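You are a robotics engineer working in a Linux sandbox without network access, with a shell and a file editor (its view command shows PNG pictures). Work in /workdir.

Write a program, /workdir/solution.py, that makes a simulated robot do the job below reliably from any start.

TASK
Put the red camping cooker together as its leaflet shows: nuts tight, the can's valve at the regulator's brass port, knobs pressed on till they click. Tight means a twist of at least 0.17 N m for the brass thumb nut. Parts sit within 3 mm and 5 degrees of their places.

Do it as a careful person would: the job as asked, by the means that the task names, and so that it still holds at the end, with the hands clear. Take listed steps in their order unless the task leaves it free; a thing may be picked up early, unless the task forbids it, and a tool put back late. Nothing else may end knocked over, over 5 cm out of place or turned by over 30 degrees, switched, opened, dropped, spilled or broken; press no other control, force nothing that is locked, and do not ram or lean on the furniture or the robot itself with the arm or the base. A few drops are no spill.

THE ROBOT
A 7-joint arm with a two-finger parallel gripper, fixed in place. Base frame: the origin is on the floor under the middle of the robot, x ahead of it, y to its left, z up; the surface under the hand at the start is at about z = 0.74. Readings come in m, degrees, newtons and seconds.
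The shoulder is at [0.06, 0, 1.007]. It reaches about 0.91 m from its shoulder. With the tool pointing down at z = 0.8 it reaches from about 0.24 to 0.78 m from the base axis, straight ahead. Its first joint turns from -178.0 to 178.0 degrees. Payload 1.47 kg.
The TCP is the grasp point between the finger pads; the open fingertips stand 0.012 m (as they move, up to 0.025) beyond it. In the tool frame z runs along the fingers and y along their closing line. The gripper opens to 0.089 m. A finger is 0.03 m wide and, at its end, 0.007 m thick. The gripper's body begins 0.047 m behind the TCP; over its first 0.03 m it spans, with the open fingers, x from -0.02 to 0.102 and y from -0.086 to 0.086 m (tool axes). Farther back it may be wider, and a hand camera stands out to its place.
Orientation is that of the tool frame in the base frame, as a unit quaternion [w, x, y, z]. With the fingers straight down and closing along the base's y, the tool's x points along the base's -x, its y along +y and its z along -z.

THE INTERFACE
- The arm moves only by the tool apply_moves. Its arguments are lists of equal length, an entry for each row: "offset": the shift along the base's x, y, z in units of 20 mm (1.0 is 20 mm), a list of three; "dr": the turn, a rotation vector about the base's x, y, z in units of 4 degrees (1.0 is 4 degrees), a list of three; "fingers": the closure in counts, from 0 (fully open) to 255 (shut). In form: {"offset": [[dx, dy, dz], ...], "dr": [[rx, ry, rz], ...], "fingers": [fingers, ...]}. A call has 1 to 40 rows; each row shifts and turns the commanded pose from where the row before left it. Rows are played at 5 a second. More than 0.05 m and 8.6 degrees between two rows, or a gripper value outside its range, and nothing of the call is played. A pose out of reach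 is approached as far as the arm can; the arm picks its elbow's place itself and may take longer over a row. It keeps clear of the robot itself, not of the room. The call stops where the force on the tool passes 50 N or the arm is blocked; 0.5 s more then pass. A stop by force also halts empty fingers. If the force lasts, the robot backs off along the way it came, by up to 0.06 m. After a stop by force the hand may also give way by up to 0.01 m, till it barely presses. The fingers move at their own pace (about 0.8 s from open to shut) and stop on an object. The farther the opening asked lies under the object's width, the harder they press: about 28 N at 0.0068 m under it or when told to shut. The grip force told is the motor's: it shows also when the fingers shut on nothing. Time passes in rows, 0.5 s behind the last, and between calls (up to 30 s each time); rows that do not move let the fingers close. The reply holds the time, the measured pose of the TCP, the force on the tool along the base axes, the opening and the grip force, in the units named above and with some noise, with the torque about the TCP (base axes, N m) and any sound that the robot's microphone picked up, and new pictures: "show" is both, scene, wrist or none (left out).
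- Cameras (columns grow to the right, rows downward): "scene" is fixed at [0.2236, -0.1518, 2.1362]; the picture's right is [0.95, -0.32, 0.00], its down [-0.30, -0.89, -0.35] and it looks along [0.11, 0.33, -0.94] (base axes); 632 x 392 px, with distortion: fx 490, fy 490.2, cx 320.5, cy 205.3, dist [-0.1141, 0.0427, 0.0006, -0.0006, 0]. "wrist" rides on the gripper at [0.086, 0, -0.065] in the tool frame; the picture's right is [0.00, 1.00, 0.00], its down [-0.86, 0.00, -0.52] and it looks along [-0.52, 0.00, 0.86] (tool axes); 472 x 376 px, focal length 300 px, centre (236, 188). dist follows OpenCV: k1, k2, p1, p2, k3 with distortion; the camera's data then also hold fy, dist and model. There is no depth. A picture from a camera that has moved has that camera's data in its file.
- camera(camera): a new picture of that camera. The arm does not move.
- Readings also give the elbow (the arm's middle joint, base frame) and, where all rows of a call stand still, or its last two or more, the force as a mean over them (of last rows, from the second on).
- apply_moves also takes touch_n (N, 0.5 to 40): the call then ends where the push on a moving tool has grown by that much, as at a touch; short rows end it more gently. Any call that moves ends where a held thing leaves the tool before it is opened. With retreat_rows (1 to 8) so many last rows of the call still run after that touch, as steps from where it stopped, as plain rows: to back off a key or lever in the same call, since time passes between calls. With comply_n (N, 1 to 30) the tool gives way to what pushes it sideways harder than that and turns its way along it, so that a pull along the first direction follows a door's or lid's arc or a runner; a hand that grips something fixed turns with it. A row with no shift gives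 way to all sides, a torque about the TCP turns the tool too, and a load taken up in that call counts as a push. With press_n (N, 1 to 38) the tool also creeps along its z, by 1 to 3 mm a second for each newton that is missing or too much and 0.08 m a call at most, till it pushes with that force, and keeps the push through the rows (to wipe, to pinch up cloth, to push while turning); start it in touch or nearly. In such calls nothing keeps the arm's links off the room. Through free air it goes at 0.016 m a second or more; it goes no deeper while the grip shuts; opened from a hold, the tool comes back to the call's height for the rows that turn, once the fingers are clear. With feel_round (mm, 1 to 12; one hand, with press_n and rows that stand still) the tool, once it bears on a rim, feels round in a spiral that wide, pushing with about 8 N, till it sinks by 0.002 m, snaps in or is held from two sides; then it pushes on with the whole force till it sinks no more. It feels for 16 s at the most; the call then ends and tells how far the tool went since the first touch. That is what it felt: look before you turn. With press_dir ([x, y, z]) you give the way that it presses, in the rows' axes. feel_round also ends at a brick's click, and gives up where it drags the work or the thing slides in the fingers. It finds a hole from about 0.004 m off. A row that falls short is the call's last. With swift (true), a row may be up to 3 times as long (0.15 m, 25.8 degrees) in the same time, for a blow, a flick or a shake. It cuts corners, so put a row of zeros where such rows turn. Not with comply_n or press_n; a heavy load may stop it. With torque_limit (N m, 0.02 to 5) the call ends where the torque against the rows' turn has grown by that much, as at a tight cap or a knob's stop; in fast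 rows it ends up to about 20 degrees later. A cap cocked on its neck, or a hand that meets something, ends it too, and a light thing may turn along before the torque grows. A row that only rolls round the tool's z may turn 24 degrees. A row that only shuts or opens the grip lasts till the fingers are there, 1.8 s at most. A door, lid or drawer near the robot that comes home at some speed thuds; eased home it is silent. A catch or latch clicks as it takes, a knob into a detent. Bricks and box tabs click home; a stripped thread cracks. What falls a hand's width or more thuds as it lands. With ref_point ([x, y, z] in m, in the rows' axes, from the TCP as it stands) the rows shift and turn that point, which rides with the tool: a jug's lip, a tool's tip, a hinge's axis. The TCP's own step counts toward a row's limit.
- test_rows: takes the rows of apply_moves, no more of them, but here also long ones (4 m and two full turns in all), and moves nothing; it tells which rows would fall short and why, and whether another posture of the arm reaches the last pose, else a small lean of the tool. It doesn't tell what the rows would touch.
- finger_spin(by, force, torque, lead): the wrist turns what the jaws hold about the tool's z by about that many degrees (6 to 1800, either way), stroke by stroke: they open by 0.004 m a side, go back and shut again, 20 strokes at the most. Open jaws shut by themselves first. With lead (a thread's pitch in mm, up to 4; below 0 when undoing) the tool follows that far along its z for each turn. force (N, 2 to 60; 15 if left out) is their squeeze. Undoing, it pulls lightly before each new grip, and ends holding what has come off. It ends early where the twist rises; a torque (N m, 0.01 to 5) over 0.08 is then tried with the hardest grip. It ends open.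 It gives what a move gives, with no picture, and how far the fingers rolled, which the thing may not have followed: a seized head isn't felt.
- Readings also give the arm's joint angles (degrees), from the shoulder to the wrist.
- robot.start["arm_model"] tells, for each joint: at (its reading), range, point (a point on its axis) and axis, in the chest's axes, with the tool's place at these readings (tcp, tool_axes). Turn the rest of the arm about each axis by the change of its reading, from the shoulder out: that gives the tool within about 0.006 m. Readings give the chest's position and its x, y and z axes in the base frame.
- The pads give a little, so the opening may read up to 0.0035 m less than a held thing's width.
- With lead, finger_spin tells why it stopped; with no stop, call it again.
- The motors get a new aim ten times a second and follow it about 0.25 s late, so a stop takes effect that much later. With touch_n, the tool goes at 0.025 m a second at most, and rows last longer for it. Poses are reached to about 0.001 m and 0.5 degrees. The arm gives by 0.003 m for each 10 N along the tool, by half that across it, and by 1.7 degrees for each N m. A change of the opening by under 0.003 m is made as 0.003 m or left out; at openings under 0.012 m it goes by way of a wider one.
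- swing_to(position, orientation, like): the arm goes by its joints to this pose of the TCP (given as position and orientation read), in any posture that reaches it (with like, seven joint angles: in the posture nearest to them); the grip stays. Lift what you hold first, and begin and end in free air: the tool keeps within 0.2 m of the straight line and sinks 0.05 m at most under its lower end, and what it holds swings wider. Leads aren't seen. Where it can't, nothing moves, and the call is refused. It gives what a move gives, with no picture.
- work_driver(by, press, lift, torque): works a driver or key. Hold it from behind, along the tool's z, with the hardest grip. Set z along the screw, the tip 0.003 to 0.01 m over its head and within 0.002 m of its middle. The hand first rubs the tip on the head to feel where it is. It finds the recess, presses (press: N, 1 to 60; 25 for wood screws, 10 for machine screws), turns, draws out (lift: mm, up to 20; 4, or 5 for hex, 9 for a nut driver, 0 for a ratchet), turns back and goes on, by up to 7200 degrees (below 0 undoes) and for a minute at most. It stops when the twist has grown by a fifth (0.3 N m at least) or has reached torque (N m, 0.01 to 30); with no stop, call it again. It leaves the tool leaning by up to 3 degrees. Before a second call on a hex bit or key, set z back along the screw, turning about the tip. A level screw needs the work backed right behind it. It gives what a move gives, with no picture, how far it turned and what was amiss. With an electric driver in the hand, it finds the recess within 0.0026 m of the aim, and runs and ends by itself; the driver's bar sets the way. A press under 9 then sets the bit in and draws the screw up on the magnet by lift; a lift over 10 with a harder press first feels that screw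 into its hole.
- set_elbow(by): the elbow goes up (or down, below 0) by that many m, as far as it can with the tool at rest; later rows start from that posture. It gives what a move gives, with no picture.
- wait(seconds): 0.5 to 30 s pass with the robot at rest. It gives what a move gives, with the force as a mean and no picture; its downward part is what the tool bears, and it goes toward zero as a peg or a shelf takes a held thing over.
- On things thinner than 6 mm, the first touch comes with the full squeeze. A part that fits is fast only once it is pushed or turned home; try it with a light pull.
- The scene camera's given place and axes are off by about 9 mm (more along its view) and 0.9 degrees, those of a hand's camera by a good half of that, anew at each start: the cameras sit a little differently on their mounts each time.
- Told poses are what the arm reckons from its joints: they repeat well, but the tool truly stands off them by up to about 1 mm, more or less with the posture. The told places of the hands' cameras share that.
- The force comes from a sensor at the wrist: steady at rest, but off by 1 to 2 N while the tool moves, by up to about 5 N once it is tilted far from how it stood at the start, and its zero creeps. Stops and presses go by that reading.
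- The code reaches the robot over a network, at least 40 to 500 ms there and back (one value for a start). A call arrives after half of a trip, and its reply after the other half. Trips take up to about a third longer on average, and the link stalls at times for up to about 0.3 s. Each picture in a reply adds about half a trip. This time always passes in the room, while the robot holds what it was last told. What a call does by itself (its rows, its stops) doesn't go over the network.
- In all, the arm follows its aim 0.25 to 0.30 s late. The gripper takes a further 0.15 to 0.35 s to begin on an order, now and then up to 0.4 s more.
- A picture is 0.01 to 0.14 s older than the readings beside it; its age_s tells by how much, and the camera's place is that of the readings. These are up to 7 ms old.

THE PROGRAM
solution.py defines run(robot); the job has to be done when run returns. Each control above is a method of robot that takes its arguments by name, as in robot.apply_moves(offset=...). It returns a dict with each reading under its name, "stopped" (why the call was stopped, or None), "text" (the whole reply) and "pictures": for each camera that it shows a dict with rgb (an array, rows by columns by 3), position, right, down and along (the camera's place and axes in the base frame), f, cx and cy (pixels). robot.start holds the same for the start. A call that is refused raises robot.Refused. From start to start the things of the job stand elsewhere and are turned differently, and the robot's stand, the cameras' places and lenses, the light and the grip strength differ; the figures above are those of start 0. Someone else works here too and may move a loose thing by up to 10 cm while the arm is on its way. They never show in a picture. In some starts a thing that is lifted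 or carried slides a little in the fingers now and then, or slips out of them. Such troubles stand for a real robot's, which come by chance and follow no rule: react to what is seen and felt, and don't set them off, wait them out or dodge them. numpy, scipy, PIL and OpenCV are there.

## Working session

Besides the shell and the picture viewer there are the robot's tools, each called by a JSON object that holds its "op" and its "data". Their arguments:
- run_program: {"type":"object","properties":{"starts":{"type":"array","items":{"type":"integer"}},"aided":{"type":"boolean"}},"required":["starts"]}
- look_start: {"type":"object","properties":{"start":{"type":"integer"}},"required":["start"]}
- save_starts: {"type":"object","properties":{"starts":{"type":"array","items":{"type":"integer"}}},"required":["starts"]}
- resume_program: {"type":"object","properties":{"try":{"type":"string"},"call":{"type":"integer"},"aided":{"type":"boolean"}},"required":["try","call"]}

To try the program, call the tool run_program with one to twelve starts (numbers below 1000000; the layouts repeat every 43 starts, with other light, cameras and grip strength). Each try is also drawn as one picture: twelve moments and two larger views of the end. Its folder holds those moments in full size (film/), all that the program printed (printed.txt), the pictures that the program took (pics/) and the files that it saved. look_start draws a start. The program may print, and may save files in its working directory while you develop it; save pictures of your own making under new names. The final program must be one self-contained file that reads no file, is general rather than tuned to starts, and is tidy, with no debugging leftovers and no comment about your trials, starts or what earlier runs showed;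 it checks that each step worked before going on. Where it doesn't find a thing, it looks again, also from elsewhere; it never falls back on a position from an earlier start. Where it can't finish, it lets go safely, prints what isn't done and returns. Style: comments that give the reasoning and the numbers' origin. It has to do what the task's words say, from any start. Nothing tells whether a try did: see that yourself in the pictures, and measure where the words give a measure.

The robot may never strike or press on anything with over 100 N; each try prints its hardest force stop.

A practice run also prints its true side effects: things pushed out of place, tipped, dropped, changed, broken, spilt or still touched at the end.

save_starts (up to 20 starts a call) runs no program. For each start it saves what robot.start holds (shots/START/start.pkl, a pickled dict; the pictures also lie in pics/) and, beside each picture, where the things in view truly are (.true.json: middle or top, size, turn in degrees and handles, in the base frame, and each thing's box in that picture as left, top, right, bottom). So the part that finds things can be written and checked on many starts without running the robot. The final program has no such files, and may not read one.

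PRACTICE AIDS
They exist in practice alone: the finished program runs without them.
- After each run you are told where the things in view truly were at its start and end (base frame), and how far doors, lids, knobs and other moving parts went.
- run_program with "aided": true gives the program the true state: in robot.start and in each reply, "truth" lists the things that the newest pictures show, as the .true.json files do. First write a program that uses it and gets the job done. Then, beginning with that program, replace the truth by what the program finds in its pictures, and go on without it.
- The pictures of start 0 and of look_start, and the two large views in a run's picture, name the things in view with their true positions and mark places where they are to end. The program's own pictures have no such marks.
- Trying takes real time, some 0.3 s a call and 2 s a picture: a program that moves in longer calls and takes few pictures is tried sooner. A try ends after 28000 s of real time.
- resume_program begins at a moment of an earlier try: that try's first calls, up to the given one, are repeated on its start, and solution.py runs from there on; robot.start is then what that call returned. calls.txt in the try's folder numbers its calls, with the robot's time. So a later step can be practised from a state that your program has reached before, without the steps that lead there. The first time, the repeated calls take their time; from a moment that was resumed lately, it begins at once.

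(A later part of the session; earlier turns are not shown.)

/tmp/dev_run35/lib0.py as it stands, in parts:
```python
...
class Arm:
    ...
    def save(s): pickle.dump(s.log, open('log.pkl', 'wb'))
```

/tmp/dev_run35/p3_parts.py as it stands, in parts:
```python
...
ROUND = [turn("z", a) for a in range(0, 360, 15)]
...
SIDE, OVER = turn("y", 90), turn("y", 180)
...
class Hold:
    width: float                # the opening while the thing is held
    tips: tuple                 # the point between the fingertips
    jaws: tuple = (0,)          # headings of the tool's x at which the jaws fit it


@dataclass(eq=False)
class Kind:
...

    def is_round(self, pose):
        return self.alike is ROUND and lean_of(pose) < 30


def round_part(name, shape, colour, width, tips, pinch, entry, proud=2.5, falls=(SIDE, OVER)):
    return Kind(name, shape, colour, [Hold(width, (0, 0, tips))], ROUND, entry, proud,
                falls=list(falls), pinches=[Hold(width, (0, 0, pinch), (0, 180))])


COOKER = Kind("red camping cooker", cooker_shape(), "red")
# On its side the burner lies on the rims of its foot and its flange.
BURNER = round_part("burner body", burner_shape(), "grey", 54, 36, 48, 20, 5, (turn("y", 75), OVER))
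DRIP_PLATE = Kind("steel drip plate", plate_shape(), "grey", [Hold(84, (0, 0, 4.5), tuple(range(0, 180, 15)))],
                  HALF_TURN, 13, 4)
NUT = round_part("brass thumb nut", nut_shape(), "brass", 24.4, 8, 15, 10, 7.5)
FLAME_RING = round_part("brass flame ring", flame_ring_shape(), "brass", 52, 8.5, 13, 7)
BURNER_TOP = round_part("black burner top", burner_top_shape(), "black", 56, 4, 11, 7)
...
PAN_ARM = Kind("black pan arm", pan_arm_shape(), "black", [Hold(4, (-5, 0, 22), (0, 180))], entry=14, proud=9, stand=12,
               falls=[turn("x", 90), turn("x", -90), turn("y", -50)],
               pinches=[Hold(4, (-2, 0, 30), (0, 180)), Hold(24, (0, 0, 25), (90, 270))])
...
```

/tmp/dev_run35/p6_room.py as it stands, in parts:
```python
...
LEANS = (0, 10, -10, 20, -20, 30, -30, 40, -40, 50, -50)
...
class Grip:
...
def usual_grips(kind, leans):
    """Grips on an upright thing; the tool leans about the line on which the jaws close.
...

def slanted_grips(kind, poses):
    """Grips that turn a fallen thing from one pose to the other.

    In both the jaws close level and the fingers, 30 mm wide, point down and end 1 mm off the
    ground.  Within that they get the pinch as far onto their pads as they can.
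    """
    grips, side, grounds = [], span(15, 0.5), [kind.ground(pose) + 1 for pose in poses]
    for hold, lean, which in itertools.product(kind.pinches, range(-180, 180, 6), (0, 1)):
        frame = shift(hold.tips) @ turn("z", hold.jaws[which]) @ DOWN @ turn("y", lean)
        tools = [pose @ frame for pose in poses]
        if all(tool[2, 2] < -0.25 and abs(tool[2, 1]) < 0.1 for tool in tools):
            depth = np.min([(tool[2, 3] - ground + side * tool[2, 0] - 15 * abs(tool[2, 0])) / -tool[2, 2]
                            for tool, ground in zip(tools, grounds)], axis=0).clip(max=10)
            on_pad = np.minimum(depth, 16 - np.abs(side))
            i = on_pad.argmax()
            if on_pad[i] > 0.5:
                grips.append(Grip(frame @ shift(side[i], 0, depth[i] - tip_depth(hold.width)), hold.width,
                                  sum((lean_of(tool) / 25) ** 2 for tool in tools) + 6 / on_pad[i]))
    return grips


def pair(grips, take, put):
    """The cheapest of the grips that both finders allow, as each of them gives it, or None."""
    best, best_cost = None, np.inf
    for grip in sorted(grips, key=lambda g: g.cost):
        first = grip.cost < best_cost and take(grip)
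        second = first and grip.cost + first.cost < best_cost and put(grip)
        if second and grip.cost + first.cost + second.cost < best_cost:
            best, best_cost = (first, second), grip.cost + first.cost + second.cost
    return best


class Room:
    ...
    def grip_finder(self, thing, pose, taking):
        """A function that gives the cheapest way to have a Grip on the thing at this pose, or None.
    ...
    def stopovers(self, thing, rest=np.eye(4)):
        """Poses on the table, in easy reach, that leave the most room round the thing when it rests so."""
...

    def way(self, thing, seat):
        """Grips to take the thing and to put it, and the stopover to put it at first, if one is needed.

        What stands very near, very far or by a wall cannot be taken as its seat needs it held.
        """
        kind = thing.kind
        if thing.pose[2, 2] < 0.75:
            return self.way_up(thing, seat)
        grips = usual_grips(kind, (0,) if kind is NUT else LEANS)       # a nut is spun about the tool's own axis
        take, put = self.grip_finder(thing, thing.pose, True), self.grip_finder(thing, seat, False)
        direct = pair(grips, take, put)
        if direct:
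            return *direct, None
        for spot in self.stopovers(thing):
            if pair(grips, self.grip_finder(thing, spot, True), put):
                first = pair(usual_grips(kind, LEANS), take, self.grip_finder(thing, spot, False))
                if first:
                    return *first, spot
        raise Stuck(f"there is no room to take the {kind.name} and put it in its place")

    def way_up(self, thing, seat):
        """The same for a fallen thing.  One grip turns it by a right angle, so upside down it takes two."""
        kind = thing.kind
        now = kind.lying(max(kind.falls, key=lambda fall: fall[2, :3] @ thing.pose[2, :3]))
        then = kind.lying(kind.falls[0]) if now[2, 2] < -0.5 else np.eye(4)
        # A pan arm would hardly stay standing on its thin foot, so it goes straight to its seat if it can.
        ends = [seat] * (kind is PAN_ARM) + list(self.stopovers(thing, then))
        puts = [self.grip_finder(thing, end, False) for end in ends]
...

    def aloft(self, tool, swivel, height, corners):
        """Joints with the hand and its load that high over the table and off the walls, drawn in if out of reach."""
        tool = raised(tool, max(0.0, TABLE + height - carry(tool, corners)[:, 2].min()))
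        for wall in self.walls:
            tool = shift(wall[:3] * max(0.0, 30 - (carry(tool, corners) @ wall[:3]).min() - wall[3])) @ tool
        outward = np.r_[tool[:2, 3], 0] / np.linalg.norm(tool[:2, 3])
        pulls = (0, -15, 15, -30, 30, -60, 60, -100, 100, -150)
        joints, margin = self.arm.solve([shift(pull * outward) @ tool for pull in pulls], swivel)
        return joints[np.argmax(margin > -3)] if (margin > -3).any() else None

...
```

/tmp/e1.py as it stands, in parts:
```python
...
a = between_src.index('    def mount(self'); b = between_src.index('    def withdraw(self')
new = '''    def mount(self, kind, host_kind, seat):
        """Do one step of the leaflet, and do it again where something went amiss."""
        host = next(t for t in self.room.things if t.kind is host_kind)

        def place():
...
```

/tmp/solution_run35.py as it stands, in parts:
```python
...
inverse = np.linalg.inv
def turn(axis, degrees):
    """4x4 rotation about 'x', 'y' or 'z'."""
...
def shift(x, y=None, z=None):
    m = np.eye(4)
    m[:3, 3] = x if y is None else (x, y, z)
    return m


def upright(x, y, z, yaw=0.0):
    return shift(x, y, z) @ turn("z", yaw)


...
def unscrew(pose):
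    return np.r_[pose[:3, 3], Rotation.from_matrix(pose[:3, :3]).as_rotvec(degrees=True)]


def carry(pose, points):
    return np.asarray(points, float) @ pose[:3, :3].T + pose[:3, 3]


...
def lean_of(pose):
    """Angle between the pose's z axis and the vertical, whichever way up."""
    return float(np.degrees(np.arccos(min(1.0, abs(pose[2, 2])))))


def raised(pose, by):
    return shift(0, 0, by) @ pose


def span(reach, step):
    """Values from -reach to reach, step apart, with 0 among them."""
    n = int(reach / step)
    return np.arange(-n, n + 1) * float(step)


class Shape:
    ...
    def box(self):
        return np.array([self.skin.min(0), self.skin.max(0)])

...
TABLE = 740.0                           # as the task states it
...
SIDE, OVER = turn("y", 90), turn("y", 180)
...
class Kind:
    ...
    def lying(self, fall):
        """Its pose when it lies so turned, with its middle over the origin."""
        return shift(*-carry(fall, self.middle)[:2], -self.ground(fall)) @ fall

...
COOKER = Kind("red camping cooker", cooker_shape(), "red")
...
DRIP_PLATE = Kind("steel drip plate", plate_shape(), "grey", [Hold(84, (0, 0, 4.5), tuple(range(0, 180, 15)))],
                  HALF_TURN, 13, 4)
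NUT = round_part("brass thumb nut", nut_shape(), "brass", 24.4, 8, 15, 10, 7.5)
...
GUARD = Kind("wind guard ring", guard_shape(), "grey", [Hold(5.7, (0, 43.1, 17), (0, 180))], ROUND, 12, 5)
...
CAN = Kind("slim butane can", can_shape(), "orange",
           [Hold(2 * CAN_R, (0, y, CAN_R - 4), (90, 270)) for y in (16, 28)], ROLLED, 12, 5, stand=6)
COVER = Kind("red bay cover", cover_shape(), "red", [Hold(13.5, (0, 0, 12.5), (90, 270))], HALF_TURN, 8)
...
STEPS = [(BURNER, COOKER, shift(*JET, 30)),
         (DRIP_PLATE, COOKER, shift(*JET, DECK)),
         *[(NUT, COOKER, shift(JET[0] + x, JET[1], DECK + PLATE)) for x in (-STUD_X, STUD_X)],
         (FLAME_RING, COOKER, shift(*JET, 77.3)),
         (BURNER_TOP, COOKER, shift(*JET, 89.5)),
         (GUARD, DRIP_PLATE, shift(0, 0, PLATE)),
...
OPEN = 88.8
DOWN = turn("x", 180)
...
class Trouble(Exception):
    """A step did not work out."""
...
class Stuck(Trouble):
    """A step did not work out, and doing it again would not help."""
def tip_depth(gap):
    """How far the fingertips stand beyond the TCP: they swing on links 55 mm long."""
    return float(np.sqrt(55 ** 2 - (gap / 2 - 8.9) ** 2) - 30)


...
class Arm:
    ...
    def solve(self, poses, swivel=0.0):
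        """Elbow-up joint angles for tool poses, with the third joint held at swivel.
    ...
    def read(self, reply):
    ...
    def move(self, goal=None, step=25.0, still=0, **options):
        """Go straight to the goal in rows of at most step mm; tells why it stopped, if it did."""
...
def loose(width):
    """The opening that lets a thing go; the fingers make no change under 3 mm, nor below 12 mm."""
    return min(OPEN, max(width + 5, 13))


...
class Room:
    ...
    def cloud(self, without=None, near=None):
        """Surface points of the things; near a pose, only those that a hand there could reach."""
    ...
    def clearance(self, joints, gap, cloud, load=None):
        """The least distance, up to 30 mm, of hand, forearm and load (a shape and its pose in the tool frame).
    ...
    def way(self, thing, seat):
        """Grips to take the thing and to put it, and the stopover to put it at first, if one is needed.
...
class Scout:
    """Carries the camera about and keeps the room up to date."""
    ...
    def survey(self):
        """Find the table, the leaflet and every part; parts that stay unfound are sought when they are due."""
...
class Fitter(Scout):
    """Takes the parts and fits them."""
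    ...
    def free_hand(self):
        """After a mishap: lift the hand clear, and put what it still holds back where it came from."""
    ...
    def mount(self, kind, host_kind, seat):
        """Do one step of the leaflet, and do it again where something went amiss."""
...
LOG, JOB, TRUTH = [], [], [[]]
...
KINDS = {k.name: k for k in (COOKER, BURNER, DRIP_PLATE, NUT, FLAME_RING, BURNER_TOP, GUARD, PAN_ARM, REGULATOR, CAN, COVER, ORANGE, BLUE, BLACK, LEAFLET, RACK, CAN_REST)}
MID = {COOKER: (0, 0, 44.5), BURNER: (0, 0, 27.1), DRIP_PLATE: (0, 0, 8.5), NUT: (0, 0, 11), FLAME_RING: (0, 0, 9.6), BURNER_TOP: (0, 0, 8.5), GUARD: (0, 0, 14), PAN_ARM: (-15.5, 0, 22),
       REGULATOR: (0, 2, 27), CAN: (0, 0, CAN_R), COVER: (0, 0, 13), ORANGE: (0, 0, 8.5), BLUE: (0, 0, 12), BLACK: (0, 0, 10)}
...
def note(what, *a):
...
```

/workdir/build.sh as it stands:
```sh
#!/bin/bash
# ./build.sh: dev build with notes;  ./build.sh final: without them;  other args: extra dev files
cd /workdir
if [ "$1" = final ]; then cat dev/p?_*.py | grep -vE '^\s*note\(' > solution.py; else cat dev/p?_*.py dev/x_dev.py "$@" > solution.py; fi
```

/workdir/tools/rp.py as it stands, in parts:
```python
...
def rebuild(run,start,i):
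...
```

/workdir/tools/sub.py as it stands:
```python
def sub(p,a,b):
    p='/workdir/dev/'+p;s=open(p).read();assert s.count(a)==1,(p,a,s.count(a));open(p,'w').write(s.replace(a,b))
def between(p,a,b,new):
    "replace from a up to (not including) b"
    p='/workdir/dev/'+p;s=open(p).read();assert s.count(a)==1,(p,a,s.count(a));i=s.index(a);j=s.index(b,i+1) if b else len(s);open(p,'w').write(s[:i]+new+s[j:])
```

```bash
cd /workdir && grep -n "" runs/035_start57/notes.txt | tail -52 | cut -c1-220; cat /tmp/r3.txt | cut -c1-250
```

```text
26:  [4] t=132 held burner body d=[ 0.3 -0.1  0.1 -0.   0.   0. ] f=0.92 gap=53.6 T[-0.9  0.6 -0.8] tilt0/0
27:  [5] t=132 refit red camping cooker d=[ 0.1 -0.5  0.9 -0.  -0.   0. ] f=0.92 gap=53.6 T[-0.8  0.3 -0.6] tilt0/0 yaw1
28:  [6] t=134 held burner body d=[-0. -0. -0. -0.  0.  0.] f=0.91 gap=53.6 T[-0.4  0.4 -0.7] tilt0/0
29:  [7] t=134 refit red camping cooker d=[-0.1  0.   0.2  0.  -0.   0. ] f=0.88 gap=53.6 T[-0.6  0.3 -0.8] tilt0/0 yaw1
30:  t=142 lowered [ 0.5  0.8 -0.1] [-0.4  0.7  0.7] stopped in row 22: the force on the tool changed by as much 
31:  [8] t=150 refit red camping cooker d=[ 0.2  0.1 -0.4 -0.  -0.   0.1] f=0.94 gap=58.8 T[-0.8  0.1 -0.4] tilt0/0 yaw1
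32:  [9] t=150 refit burner body d=[ 0.6  0.2  0.1 -0.4 -0.2  0. ] f=0.83 gap=58.8 T[-0.9  0.7 -0.1] tilt0/0
33:  t=150 sits burner body [ 0.1  0.7  0.1 -0.2 -0.4  0. ] 0.83
34:  t=150 way steel drip plate 0 0 1.70 0.49 False
35:  [10] t=160 refit steel drip plate d=[ 0.  -2.2  0.   0.  -0.  -0.5] f=0.89 gap=88.8 T[-0.2 -0.  -0.5] tilt0/0 yaw1
36:  [11] t=166 refit steel drip plate d=[ 0.1  0.   0.   0.  -0.  -0. ] f=0.79 gap=88.8 T[-0.3 -0.1 -0.5] tilt0/0 yaw1
37:  [12] t=166 refit steel drip plate d=[-0.   0.   0.1  0.  -0.   0. ] f=0.86 gap=88.8 T[-0.3 -0.1 -0.7] tilt0/0 yaw1
38:  [13] t=168 held steel drip plate d=[ 0.1 -0.   0.  -0.1 -0.3 -0.1] f=0.00 gap=84.0 T[-0.3 -0.1  0.3] tilt0/0 yaw1
39:  [14] t=175 held steel drip plate d=[-0.1 -0.4 -5.1 -0.2 -0.2  0.7] f=0.81 gap=84.0 T[-0.3  0.3  0. ] tilt0/0 yaw1
40:  [15] t=175 refit red camping cooker d=[-0.6  0.2  0.3 -0.   0.  -0. ] f=0.72 gap=84.0 T[-0.3 -0.1 -0.7] tilt0/0 yaw1
41:  [16] t=177 held steel drip plate d=[-0. -0.  0.  0.  0.  0.] f=0.82 gap=84.0 T[ 0.2  0.7 -0.5] tilt0/0 yaw1
42:  [17] t=177 refit red camping cooker d=[-0.   0.1  0.2 -0.   0.  -0. ] f=0.86 gap=84.0 T[-0.2 -0.1 -0.8] tilt0/0 yaw1
43:  t=183 lowered [ 0.4 -0.1 -0.1] [0.  1.  3.8] 
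44:  [18] t=192 refit red camping cooker d=[ 0.4 -0.6 -0.5  0.   0.  -0.1] f=0.92 gap=88.8 T[-0.6  0.5 -0.4] tilt0/0 yaw1
45:  [19] t=192 refit steel drip plate d=[ 0.3  0.6  0.4 -0.1 -0.2 -0.2] f=0.85 gap=88.8 T[-0.5  0.8 -0.8] tilt0/0 yaw0
46:  t=192 sits steel drip plate [-0.2  0.6  0.4  0.1 -0.2 -0.2] 0.85
47:  t=192 way brass thumb nut 0 0 0.38 0.33 False
48:  [20] t=199 refit brass thumb nut d=[ 1.8 -1.3 -0.1  0.   0.   0. ] f=0.79 gap=37.6 T[-0.   0.4  0.1] tilt0/0
49:  [21] t=204 refit brass thumb nut d=[-0.2  0.1  0.   0.  -0.  -0. ] f=0.70 gap=37.6 T[0.1 0.3 0.1] tilt0/0
50:  [22] t=204 refit brass thumb nut d=[-0. -0. -0.  0. -0.  0.] f=0.73 gap=37.6 T[0.1 0.4 0.1] tilt0/0
51:  [23] t=207 held brass thumb nut d=[-0.1  0.3 -0.  -0.1 -0.  -0.1] f=0.00 gap=24.8 T[0.2 0.1 0.1] tilt0/0
52:  [24] t=214 held brass thumb nut d=[-0.2 -0.4 -0.1  0.  -0.   0. ] f=0.64 gap=24.8 T[-0.6  1.2  0.2] tilt0/0
53:  [25] t=214 refit red camping cooker d=[ 0.  -0.8  0.1  0.   0.  -0. ] f=0.91 gap=24.8 T[-0.7  1.3 -0.5] tilt0/0 yaw1
54:  [26] t=216 held brass thumb nut d=[ 0.  -0.2 -0.2  0.  -0.   0. ] f=0.67 gap=24.8 T[-0.6  0.2  0.6] tilt0/0
55:  [27] t=216 refit red camping cooker d=[-0.2  0.4 -0.1  0.   0.   0. ] f=0.85 gap=24.8 T[-0.5  0.9 -0.4] tilt0/0 yaw1
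56:  t=221 lowered [-0.3  0.1  5.8] [-0.4  0.1  0.8] stopped in row 11: the force on the tool changed by as much 
57:  t=250 spin 856.50 None None 360.00 [8.1 6. ]
58:  t=279 spin 856.00 None None 360.00 [11.6  7.9]
59:  t=309 spin 855.10 None None 360.00 [13.4  8.9]
60:  t=338 spin 853.60 None None 360.00 [14.2 10.1]
61:  t=368 spin 852.20 None None 360.00 [14.3 11.5]
62:  t=405 spin 850.00 the twist at the wrist rose to the torque asked for None 350.00 [15.9  7. ]
63:  [28] t=414 refit red camping cooker d=[ 0.2  0.2 -0.1  0.  -0.  -0. ] f=0.87 gap=37.2 T[-0.7  1.7 -0.3] tilt0/0 yaw-0
64:  [29] t=414 refit brass thumb nut d=[-0.4  0.3 -0.1  0.5  0.7  0. ] f=0.76 gap=37.2 T[-0.7  0.7  0.3] tilt0/1
65:  t=414 sits brass thumb nut [-0.3 -0.  -0.1 -0.2  0.9  0. ] 0.76
66:  t=414 way brass thumb nut 0 0 0.52 0.38 False
67:  [30] t=424 refit brass thumb nut d=[ 1.3 -0.2 -0.3 -0.   0.  -0. ] f=0.71 gap=37.2 T[-0.2  0.2  0.3] tilt0/0
68:  [31] t=430 refit brass thumb nut d=[-0.1 -0.1 -0.  -0.   0.   0. ] f=0.68 gap=37.2 T[-0.1  0.3  0.3] tilt0/0
69:  [32] t=430 refit brass thumb nut d=[ 0.   0.  -0.1 -0.   0.  -0. ] f=0.69 gap=37.2 T[-0.1  0.3  0.4] tilt0/0
70:  [33] t=432 held brass thumb nut d=[-0.3  0.1 -0.  -0.  -0.1 -0.1] f=0.00 gap=24.0 T[0.2 0.2 0.4] tilt0/0
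71:  t=435 lift stopped in row 7: the held thing left the tool; the commanded pose is now the measured one
72:  t=438 TROUBLE the brass thumb nut did not come up
73:  found brass thumb nut [532.7 180.8 740. ] m=0.47 T[-0.7  3.2  1. ] tilt65/0
74:  found brass thumb nut [533.1 180.5 740. ] m=0.39 T[-1.1  3.5  1. ] tilt65/0
75:  found brass thumb nut [532.6 180.9 740. ] m=0.42 T[-0.6  3.1  1. ] tilt65/0
76:  t=584 TROUBLE the brass thumb nut was not found
77:t=598 cpu 54.316328229
1 47s {'there is no room to take the red bay cover and put it in its place': 1, 'FAILED red bay cover at [320. 128.] r=838': 1}
2 148s {'stop:nut': 1}
3 66s {'stop:nut': 1}
4 36s {'stop:nut': 1}
7 23s {'stop:can': 1}
8 21s {'there is no room to take the orange spark button and put it in its place': 1, 'FAILED orange spark button at [379. 130.] r=931': 1}
9 29s {'stop:can': 1}
10 28s {'stop:nut': 1}
11 18s {'stop:nut': 1}
12 28s {'stop:nut': 1}
17 22s {'stop:can': 1}
18 27s {'stop:regulator': 1}
23 18s {'stop:nut': 1}
35 23s {'there is no room to take the blue lock knob and put it in its place': 1, 'FAILED blue lock knob at [352. 144.] r=957': 1}
36 26s {'stop:nut': 1}
42 47s {'the arm found no clear way to a pose': 6, 'REACH-15': 1, 'REACH-19': 1, 'FAILED brass flame ring at [-100. -222.] r=354': 1}
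```

```bash
cd /workdir && cat tools/rp.py; cat dev/x_drop2.py; cat tools/showlog.py; grep -E "table|leaflet|mount" runs/035_start77/notes.txt | head -4; ls runs/035_start77/pics | tail -8;  ls runs/035_start57/pics | tail -40 | head -10
```

```text
exec(open('/workdir/tools/dv.py').read());exec(open('/workdir/dev/x_dev.py').read())
import re
def rebuild(run,start,i):
    d=f'/workdir/runs/{run:03d}_start{start}'
    log=pickle.load(open(d+'/log.pkl','rb'));e=log[i]
    txt=open(d+'/notes.txt').read()
    tb=np.array(re.search(r' table \[(.*?)\]',txt)[1].split(),float)
    arm=Arm(FakeRobot(start%43));room=Room(arm);room.set_table(screw(tb))
    room.things=[Thing(KINDS[n],p) for n,p in e['things']]
    th=Thing(KINDS[e['name']],e['pose'])
    if th.kind is COOKER: room.things.insert(0,th)
    else: room.things.append(th)
    arm.tool=e['tool'];arm.gap=e['gap']
    return room,th,e
_fetch = Fitter.fetch
DROPS = [BURNER, NUT, PAN_ARM, PAN_ARM, PAN_ARM, REGULATOR, ORANGE, BLACK]
STEPS = [s for i, s in enumerate(STEPS) if i in (0, 1, 2, 7, 8, 9, 11, 14, 16)]
DONE = []
def fetch(self, kind, seat, least):
    put = _fetch(self, kind, seat, least); thing, arm = self.held, self.arm
    if kind in DROPS and thing not in DONE and not any(np.linalg.norm(seat[:3, 3] - s) < 10 for s in DONE if isinstance(s, np.ndarray)):
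        DONE.append(seat[:3, 3]); DROPS.remove(kind); rng = np.random.default_rng(int(self.cooker.pose[0, 3]) + len(DONE))
        spot = next(self.room.stopovers(thing)); a = rng.uniform(0, 6.28); d = np.array([np.cos(a), np.sin(a), 0]) * 0.35
        self.travel(shift(np.r_[spot[:2, 3] - arm.tool[:2, 3], 25]) @ arm.tool)
        c = round(255 * (1 - arm.opening / OPEN)); o = round(255 * (1 - loose(self.pick.width) / OPEN))
        tip = [[0, 0, 0]] * 5 if kind is PAN_ARM else [(arm.tool[:3, 1] * 1.6).tolist()] * 4 + [[0, 0, 0]]
        arm.read(self.robot.apply_moves(offset=[[0, 0, 0.1]] * 5, dr=tip if kind is not BURNER else [[0, 0, 0]] * 5, fingers=[c] * 5))
        arm.read(self.robot.apply_moves(offset=[d.tolist()] * 5, dr=[[0, 0, 0]] * 5, fingers=[c] + [o] * 4))
        raise Trouble("TEST DROP")
    return put
Fitter.fetch = fetch
def vs_truth(kind, pose):
    c = [t for t in TRUTH[0] if t['name'] == kind.name]
    if not c or kind not in MID: return ''
    m = carry(pose, MID[kind]); t = min(c, key=lambda t: np.linalg.norm(1000 * np.array(t['centre']) - m))
    return f"T{1000 * np.array(t['centre']) - m} tilt{t.get('tilt')}/{np.degrees(np.arccos(np.clip(pose[2, 2], -1, 1))):.0f}"
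"showlog RUN i,j,.. [size] [cols]: overlays of logged fits -> v/a.png"
exec(open('/workdir/tools/dv.py').read());exec(open('/workdir/dev/x_dev.py').read())
def logview(e):
    v=View(dict(rgb=e['rgb'],f=299.5,cx=236.,cy=188.),e['cam'],e['tool'],e['gap']);v.image=e['rgb'].astype('f');v.field=edge_field(v.image)[0];return v
def loadlog(r): return pickle.load(open(glob.glob(f"/workdir/runs/{int(r.split('_')[0]):03d}_start{r.split('_')[1]}")[0]+"/log.pkl","rb"))
if __name__=='__main__':
    L=loadlog(sys.argv[1]);ids=[]
    for t in sys.argv[2].split(','): ids+=list(range(int(t.split('-')[0]),int(t.split('-')[-1])+1))
    size=int(sys.argv[3]) if len(sys.argv)>3 else 300
    ims=[over(logview(L[i]),[(KINDS[L[i]['name']].shape,L[i]['pose'])],size or None,[(KINDS[n].shape,p) for n,p in L[i]['things']] if L[i]['what']!='held' else ()) for i in ids]
    grid(ims,'/workdir/v/a.png',int(sys.argv[4]) if len(sys.argv)>4 else 5,[f"{i} {L[i]['what']} {L[i]['found']:.2f}" for i in ids])
  t=34 mount [ 3.3  0.3 -2.6  0.5  0.3 -0.3] [375.6 395.1 738.9  -0.   -0.  -45.4] 6 0.93
  t=56 table [434.4 463.5 740.    0.   -0.  -45. ] 0.86
  t=73 leaflet [-28.1 127.2  -0.   -0.    0.   -0.1] 0.61 0.59 2
233_wrist.json
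233_wrist.png
241_wrist.json
241_wrist.png
245_wrist.json
245_wrist.png
248_wrist.json
248_wrist.png
236_wrist.json
236_wrist.png
240_wrist.json
240_wrist.png
244_wrist.json
244_wrist.png
247_wrist.json
247_wrist.png
253_wrist.json
253_wrist.png
```

```bash
cd /workdir && export OMP_NUM_THREADS=1; cat > /tmp/f.py <<'E'
exec(open('/workdir/tools/rp.py').read())
room,th,e=rebuild(35,77,42)
print(unscrew(inverse(room.table)@shift(191.1,317.6,740))[:2])
for t in room.things: print(t.kind.name,unscrew(inverse(room.table)@t.pose)[[0,1,2]].round(),end='; ')
print()
ck=[t for t in room.things if t.kind is COOKER][0];room.things.remove(ck);room.things.insert(0,ck)
seat=ck.pose@STEPS[3][2]
for yaw in range(0,360,30):
    th.pose=upright(191.1,317.6,TABLE,yaw)@NUT.lying(SIDE)
    t0=time.time()
    try: a,b,spot=room.way(th,seat);print(yaw,round(a.cost,1),round(b.cost,1),round(lean_of(th.pose@a.hand)),round(lean_of(spot@b.hand)),round(lean_of(spot)),f'{time.time()-t0:.1f}s')
    except Trouble as x: print(yaw,x,f'{time.time()-t0:.1f}s')
E
python /tmp/f.py; python - <<'E'
from PIL import Image
import glob,numpy as np
f=sorted(glob.glob('/workdir/runs/035_start77/pics/*_wrist.png'))[-5:]
g=sorted(glob.glob('/workdir/runs/035_start57/pics/*_wrist.png'))
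print(f,len(g),[x[-13:-10] for x in g[-30:]])
ims=[np.array(Image.open(x).convert('RGB')) for x in f[-3:]]
ims2=[np.array(Image.open(x).convert('RGB')) for x in g if 150<int(x[-13:-10])<175][-3:]
Image.fromarray(np.vstack([np.hstack(ims),np.hstack((ims2*3)[:3])])).save('/workdir/v/a.png')
E
```

```text
[ -68.9 -275.2]
red camping cooker [  8. -89.  -0.]; leaflet [-28. 127.  -0.]; steel drip plate [-38. -72.  76.]; red bay cover [218.  14.  -0.]; pan arm holder [ 211. -203.   -0.]; black pan arm [ 226. -267.   12.]; black pan arm [ 224. -225.   12.]; black pan arm [ 223. -183.   12.]; black pan arm [ 222. -141.   12.]; can rest [319.  -3.   0.]; slim butane can [319.  -3.   6.]; wind guard ring [-365.   89.   -0.]; burner body [-37. -73.  30.]; black burner top [-106. -268.   -0.]; brass flame ring [-190.  -89.   -0.]; gas regulator [ 296. -268.   -0.]; black gas knob [ 304. -215.   -0.]; blue lock knob [ 321. -104.    0.]; orange spark button [ 351. -148.   -0.]; brass thumb nut [-111.  -72.   78.]; brass thumb nut [  79. -241.    0.]; 
0 there is no room to set the fallen brass thumb nut upright 7.6s
30 there is no room to set the fallen brass thumb nut upright 7.8s
60 there is no room to set the fallen brass thumb nut upright 7.8s
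90 there is no room to set the fallen brass thumb nut upright 7.7s
120 there is no room to set the fallen brass thumb nut upright 7.9s
150 there is no room to set the fallen brass thumb nut upright 7.5s
180 there is no room to set the fallen brass thumb nut upright 7.8s
210 there is no room to set the fallen brass thumb nut upright 6.8s
240 there is no room to set the fallen brass thumb nut upright 7.3s
270 there is no room to set the fallen brass thumb nut upright 7.3s
300 1.9 0.3 54 36 0 0.8s
330 there is no room to set the fallen brass thumb nut upright 6.4s
['/workdir/runs/035_start77/pics/229_wrist.png', '/workdir/runs/035_start77/pics/233_wrist.png', '/workdir/runs/035_start77/pics/241_wrist.png', '/workdir/runs/035_start77/pics/245_wrist.png', '/workdir/runs/035_start77/pics/248_wrist.png'] 69 ['190', '200', '204', '207', '213', '217', '222', '226', '230', '233', '236', '240', '244', '247', '253', '257', '262', '266', '270', '273', '276', '280', '283', '287', '291', '295', '298', '302', '305', '309']
```

View /workdir/v/a.png

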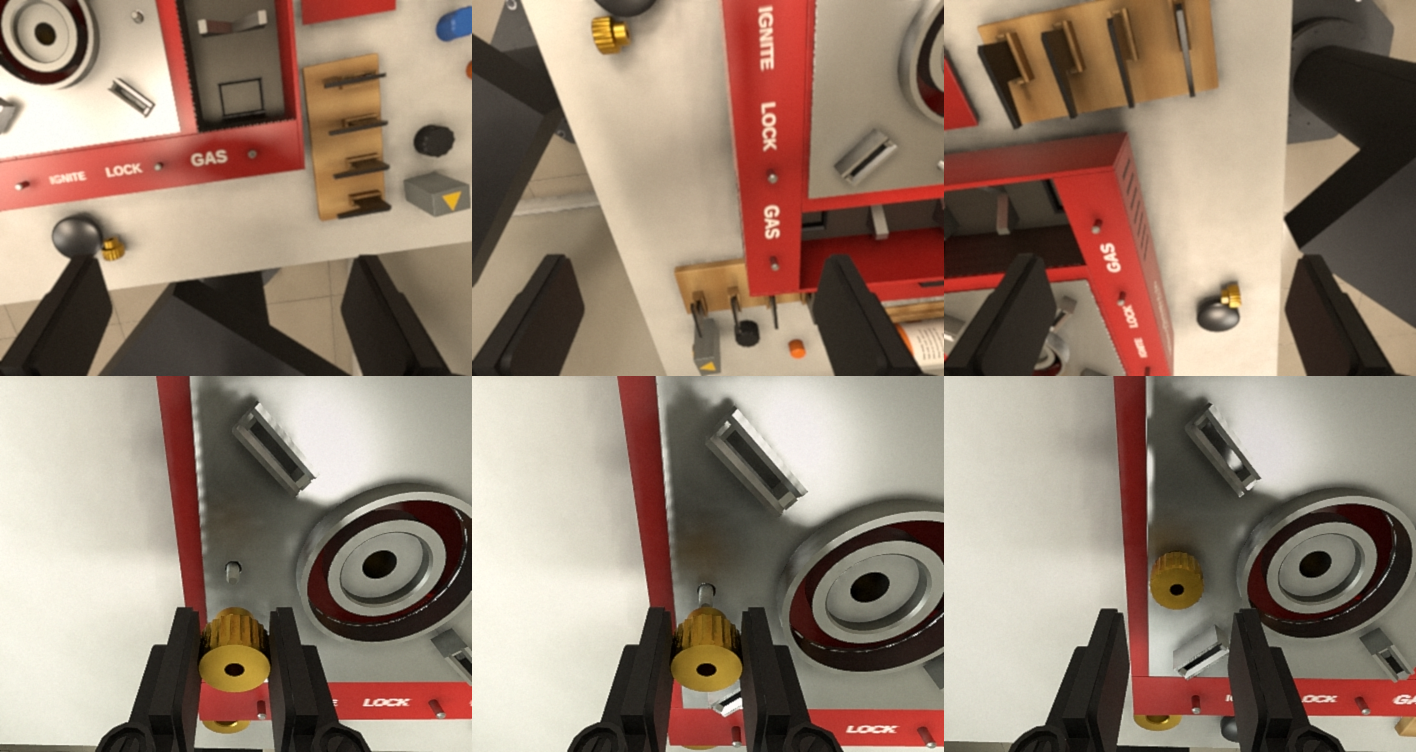

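```bash
cd /workdir && grep -H -E "left the tool|DROPPED|no longer" runs/0{19,2[0-4],27,35}_*/notes.txt | sed 's/runs\///; s/\/notes.txt//; s/; the commanded.*//' | cut -c1-170; echo; for f in runs/0{23,27,35}_*/notes.txt; do grep -H " held " $f | awk -v f=$f '{ if (match($0,/d=\[[^]]*\]/)) { s=substr($0,RSTART+3,RLENGTH-4); n=split(s,a," "); if (a[3]<-2.5 || a[3]>2.5) print $0 } }'; done | sed 's/runs\///; s/\/notes.txt//' | cut -c1-150
```

```text
023_start10:  t=188 TROUBLE lifting the steel drip plate was stopped: stopped in row 5: the held thing left the tool
023_start10:  t=190 DROPPED steel drip plate [405.2 316.3 785.6] T[ -1.2   0.6 -46.1] tilt0/0 yaw-1
023_start14:  t=627 TROUBLE a swing was stopped: the held thing left the tool
023_start14:  t=628 DROPPED wind guard ring [492.7 524.1 867.4] T[ -22.4   65.6 -127.4] tilt0/2
027_start67:  t=960 lift stopped in row 7: the held thing left the tool
035_start57:  t=435 lift stopped in row 7: the held thing left the tool
035_start67:  t=168 lift stopped in row 6: the held thing left the tool
035_start77:  t=479 TROUBLE a swing was stopped: the held thing left the tool
035_start77:  t=480 DROPPED brass thumb nut [320.6 237.5 850. ] T[-137.6   72.5 -109. ] tilt90/0

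023_start14:  [69] t=671 held wind guard ring d=[ 1.1 -0.7 -6.9 -0.7  0.6 -1.6] f=0.75 gap=5.1 T[-1.4  0.   0.2] tilt1/1
023_start16:  [20] t=162 held steel drip plate d=[ 0.   0.  -7.5 -0.   0.  -0. ] f=0.25 gap=82.4 T[-1.1 -1.2  0.4] tilt4/0 yaw4
027_start60:  [132] t=1082 held gas regulator d=[ 0.7  0.1 -4.7 -0.   0.  -0. ] f=0.65 gap=36.0 T[-0.6  0.  -0.2] tilt0/0 yaw0
035_start57:  [14] t=175 held steel drip plate d=[-0.1 -0.4 -5.1 -0.2 -0.2  0.7] f=0.81 gap=84.0 T[-0.3  0.3  0. ] tilt0/0 yaw1
035_start60:  [14] t=163 held steel drip plate d=[ 0.5 -0.2 -3.9  0.2 -0.3 -3.3] f=0.74 gap=82.3 T[-0.4 -0.  -0.5] tilt0/1 yaw-0
035_start60:  [64] t=736 held wind guard ring d=[-1.4 -0.3 -4.1  0.7  0.2 -1.4] f=0.74 gap=5.3 T[1.  0.2 0.5] tilt1/1
035_start68:  [65] t=807 held wind guard ring d=[-0.4 -0.5 -3.7  3.2  2.  -2.7] f=0.29 gap=4.5 T[-2.4  4.4  1. ] tilt3/4
035_start83:  [116] t=1005 held gas regulator d=[ 0.1 -0.4 -3.  -0.   0.  -0. ] f=0.78 gap=36.0 T[-1.2  0.7 -0.3] tilt0/0 yaw0
```

```bash
cd /workdir && python - <<'E'
exec(open('tools/sub.py').read())
sub('p3_parts.py','''    jaws: tuple = (0,)          # headings of the tool's x at which the jaws fit it
''','''    jaws: tuple = (0,)          # headings of the tool's x at which the jaws fit it
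    over: float = 0.0           # 90 where they close on its top and its underside
''')
between('p3_parts.py','def round_part(','COOKER = Kind','''def round_part(name, shape, colour, width, tips, pinch, entry, proud=2.5, falls=(SIDE, OVER)):
    """A round part.  If it has rolled against something, only its ends are free to be pinched."""
    height = shape.box[1, 2]
    return Kind(name, shape, colour, [Hold(width, (0, 0, tips))], ROUND, entry, proud, falls=list(falls),
                pinches=[Hold(width, (0, 0, pinch), (0, 180)), Hold(height, (0, 0, height / 2), (0, 180), 90)])


''')
sub('p3_parts.py','''# On its side the burner lies on the rims of its foot and its flange.
''','''# On its side the burner lies on the rims of its foot and its flange; so may a nut.
''')
sub('p3_parts.py','''24.4, 8, 15, 10, 7.5)''','''24.4, 8, 15, 10, 7.5, (SIDE, turn("y", 64), OVER))''')
between('p6_room.py','def slanted_grips','def pair(','''def slanted_grips(kind, poses):
    """Grips that turn a fallen thing from one pose to the other.

    In both the jaws close level and the fingers, 30 mm wide, point down and end 1 mm off the
    ground.  Within that they get the pinch as far onto their pads as they can: at their middle,
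    or near either edge, which leaves room for a neighbour.
    """
    grips, grounds = [], [kind.ground(pose) + 1 for pose in poses]
    for hold, lean, which in itertools.product(kind.pinches, range(-180, 180, 6), (0, 1)):
        frame = shift(hold.tips) @ turn("x", hold.over) @ turn("z", hold.jaws[which]) @ DOWN @ turn("y", lean)
        tools = [pose @ frame for pose in poses]
        if all(tool[2, 2] < -0.25 and abs(tool[2, 1]) < 0.1 for tool in tools):
            for side in (span(8, 0.5), span(3, 0.5) + 12, span(3, 0.5) - 12):
                depth = np.min([(tool[2, 3] - ground + side * tool[2, 0] - 15 * abs(tool[2, 0])) / -tool[2, 2]
                                for tool, ground in zip(tools, grounds)], axis=0).clip(max=10)
                on_pad = np.minimum(depth, 16 - np.abs(side))
                i = on_pad.argmax()
                if on_pad[i] > 0.5:
                    grips.append(Grip(frame @ shift(side[i], 0, depth[i] - tip_depth(hold.width)), hold.width,
                                      sum((lean_of(tool) / 25) ** 2 for tool in tools) + 6 / on_pad[i]))
    return grips


''')
between('p6_room.py','    def way(self','    def aloft(','''    def way(self, thing, seat):
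        """Grips to take the thing and to put it, and the stopover to put it at first, if one is needed."""
        kind, now = thing.kind, thing.kind.resting(thing.pose)
        upright_grips = usual_grips(kind, LEANS) if now[2, 2] > 0.9 else []
        if upright_grips:
            # A nut is spun about the tool's own axis.
            grips, ends = usual_grips(kind, (0,)) if kind is NUT else upright_grips, [seat]
        else:
            # One grip turns a fallen thing by a right angle, so upside down it takes two.  A pan
            # arm would hardly stay standing on its thin foot, so it goes straight to its seat if it can.
            then = kind.lying(kind.falls[0]) if now[2, 2] < -0.5 else np.eye(4)
            grips, ends = slanted_grips(kind, (now, then)), [seat] * (kind is PAN_ARM) + list(self.stopovers(thing, then))
        take, puts = self.grip_finder(thing, thing.pose, True), [self.grip_finder(thing, end, False) for end in ends]
        for end, put in zip(ends, puts):
            found = pair(grips, take, put)
            if found:
                return *found, None if end is seat else end
        # It is very near, very far, hemmed in or points the wrong way, so it is first laid elsewhere as it is.
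        for carrying in (upright_grips, slanted_grips(kind, (now, now))):
            for spot in self.stopovers(thing, now):
                found = pair(carrying, take, self.grip_finder(thing, spot, False))
                again = self.grip_finder(thing, spot, True)
                if found and any(pair(grips, again, put) for put in puts[:5]):
                    return *found, spot
        raise Stuck(f"there is no room to take the {kind.name} and put it in its place")

''')
sub('p3_parts.py','''    def is_round(self, pose):''','''    def resting(self, pose):
        """The way of standing or lying that is nearest to this pose."""
        return max([np.eye(4)] + [self.lying(fall) for fall in self.falls], key=lambda rest: rest[2, :3] @ pose[2, :3])

    def is_round(self, pose):''')
E
./build.sh; export OMP_NUM_THREADS=1; cat > /tmp/f.py <<'E'
exec(open('/workdir/tools/rp.py').read())
room,th,e=rebuild(35,77,42)
ck=[t for t in room.things if t.kind is COOKER][0];room.things.remove(ck);room.things.insert(0,ck)
seat=ck.pose@STEPS[3][2]
top=[t for t in room.things if t.kind is BURNER_TOP][0]
def tr(p,tag):
    th.pose=p;t0=time.time()
    try: a,b,spot=room.way(th,seat);print(tag,'w',a.width,round(a.cost,1),round(b.cost,1),round(lean_of(th.pose@a.hand)),round(lean_of((seat if spot is None else spot)@b.hand)),spot is not None and round(lean_of(spot)),f'{time.time()-t0:.1f}s')
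    except Trouble as x: print(tag,x,f'{time.time()-t0:.1f}s')
for a in range(0,360,60):
    for s in (90,-90): tr(upright(*top.pose[:2,3],TABLE,a)@upright(40.5,0,0,s)@NUT.lying(SIDE),('top',a,s))
for x,y,a in ((0,-130.5,0),(0,-130.5,180),(-157.5,0,90),(-157.5,0,-90)):
    tr(ck.pose@upright(x,y,TABLE-ck.pose[2,3],a)@NUT.lying(SIDE),('ck',x,y,a))
    tr(ck.pose@upright(x,y,TABLE-ck.pose[2,3],a),('ck up',x,y,a))
for a in range(0,360,60): tr(upright(322,240,TABLE,a)@NUT.lying(NUT.falls[1]),('64',a))
E
python /tmp/f.py
```

```text
('top', 0, 90) there is no room to take the brass thumb nut and put it in its place 5.4s
('top', 0, -90) there is no room to take the brass thumb nut and put it in its place 5.4s
('top', 60, 90) there is no room to take the brass thumb nut and put it in its place 5.7s
('top', 60, -90) there is no room to take the brass thumb nut and put it in its place 5.7s
('top', 120, 90) w 22.0 0.3 0.2 24 24 90 7.2s
('top', 120, -90) w 22.0 0.3 1.1 24 24 90 7.0s
('top', 180, 90) w 22.0 0.7 0.3 0 0 90 5.2s
('top', 180, -90) w 22.0 0.9 0.3 0 0 90 5.2s
('top', 240, 90) w 22.0 1.6 0.2 6 6 90 5.6s
('top', 240, -90) w 22.0 1.0 0.3 6 6 90 5.8s
('top', 300, 90) w 22.0 0.8 0.3 0 0 90 5.8s
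('top', 300, -90) w 22.0 0.8 0.3 0 0 90 5.7s
('ck', 0, -130.5, 0) w 22.0 2.2 0.2 12 12 90 6.7s
('ck up', 0, -130.5, 0) w 24.4 2.3 0.2 12 12 0 14.7s
('ck', 0, -130.5, 180) w 22.0 1.3 1.7 18 18 90 6.4s
('ck up', 0, -130.5, 180) w 24.4 2.3 0.2 12 12 0 15.9s
('ck', -157.5, 0, 90) there is no room to take the brass thumb nut and put it in its place 6.1s
('ck up', -157.5, 0, 90) there is no room to take the brass thumb nut and put it in its place 39.2s
('ck', -157.5, 0, -90) there is no room to take the brass thumb nut and put it in its place 6.5s
('ck up', -157.5, 0, -90) there is no room to take the brass thumb nut and put it in its place 36.4s
('64', 0) there is no room to take the brass thumb nut and put it in its place 3.9s
('64', 60) w 24.4 1.1 0.4 8 8 64 4.6s
('64', 120) there is no room to take the brass thumb nut and put it in its place 4.2s
('64', 180) w 24.4 3.1 0.2 40 24 0 1.0s
('64', 240) w 24.4 0.8 0.5 34 30 0 0.6s
('64', 300) there is no room to take the brass thumb nut and put it in its place 4.0s
```

```bash
cd /workdir && cat > dev/x_drop3.py <<'E'
_take, _check = Fitter.take, Fitter.check
DUE, RNG = [0], []
def take(self, thing, pick, least):
    _take(self, thing, pick, least)
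    arm, rng = self.arm, RNG[0]
    if DUE[0] and thing.pose[2, 2] > 0.9:
        DUE[0] -= 1
        h = rng.choice([-18, -12, -5, 30, 65]); a = rng.uniform(0, 6.28); d = np.array([np.cos(a), np.sin(a), 0]) * rng.uniform(0, 0.15)
        big = thing.kind in (DRIP_PLATE, GUARD, COVER, CAN, PAN_ARM)
        tilt = rng.uniform(-4, 4) if big else rng.uniform(-14, 14)
        goal = raised(arm.tool, h) @ turn("y", tilt)
        if arm.solve([goal], self.room.swivel)[1][0] > 0 and self.room.clearance(arm.solve([goal], self.room.swivel)[0][0], arm.gap, self.room.cloud(thing)) > 4: arm.move(goal, step=8)
        c = round(255 * (1 - arm.opening / OPEN)); o = round(255 * (1 - loose(self.pick.width) / OPEN))
        arm.read(self.robot.apply_moves(offset=[(d * (not big) + (0, 0, 0.1)).tolist()] * 5, dr=[[0, 0, 0]] * 5, fingers=[c] + [o] * 4))
        note("TESTDROP", thing.kind.name, 45 + h, tilt)
        raise Trouble("TEST DROP")
Fitter.take = take
Fitter.screw_down = lambda self: True
def check(self, thing, place):
    if thing.kind is NUT: thing.mounted = True
    else: _check(self, thing, place)
Fitter.check = check
def vs_truth(kind, pose):
    c = [t for t in TRUTH[0] if t['name'] == kind.name]
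    if not c or kind not in MID: return ''
    m = carry(pose, MID[kind]); t = min(c, key=lambda t: np.linalg.norm(1000 * np.array(t['centre']) - m))
    return f"T{1000 * np.array(t['centre']) - m} tilt{t.get('tilt')}/{np.degrees(np.arccos(np.clip(pose[2, 2], -1, 1))):.0f}"
_identify = Scout.identify
SEEN = []
def identify(self, views, kinds, *a, **k):
    if k.get('fallen'):
        SEEN.append(dict(kind=kinds[0].name, t=self.arm.reply['t'], area=a, table=self.room.table, truth=TRUTH[0], things=[(t.kind.name, t.pose.copy(), t.mounted, t.lost) for t in self.room.things],
                         views=[(v.image.clip(0, 255).astype('u1'), v.pose, v.tool, v.gap, v.f) for v in views] if a else []))
        pickle.dump(SEEN, open('seen.pkl', 'wb'))
    return _identify(self, views, kinds, *a, **k)
Scout.identify = identify
Scout.comb = lambda self, _c=Scout.comb: _c(self) if self.arm.reply['t'] < 200 else []
_ov = Scout.overview
Scout.overview = lambda self: _ov(self) if self.arm.reply['t'] < 200 else []
def run(robot):
    f = Fitter(robot); note("job", f); f.survey(); RNG.append(np.random.default_rng(int(f.cooker.pose[0, 3] * 10))); failed = []
    for i, step in enumerate(STEPS):
        DUE[0] = int(step[0] not in (DRIP_PLATE, GUARD, COVER))
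        try: f.mount(*step)
        except Trouble as e:
            note("FAILED", step[0].name, e); failed.append(step[0].name.split()[-1])
            for t in f.room.things:
                if t.kind is step[0] and (t.lost or t.pose[2, 2] < 0.9): t.kind = Kind("junk", t.kind.shape); t.lost = False; KINDS['junk'] = t.kind
            try: f.free_hand()
            except Trouble: break
    print("failed:", failed); note("end")
E
./build.sh dev/x_drop3.py
```

```text
(no output)
```

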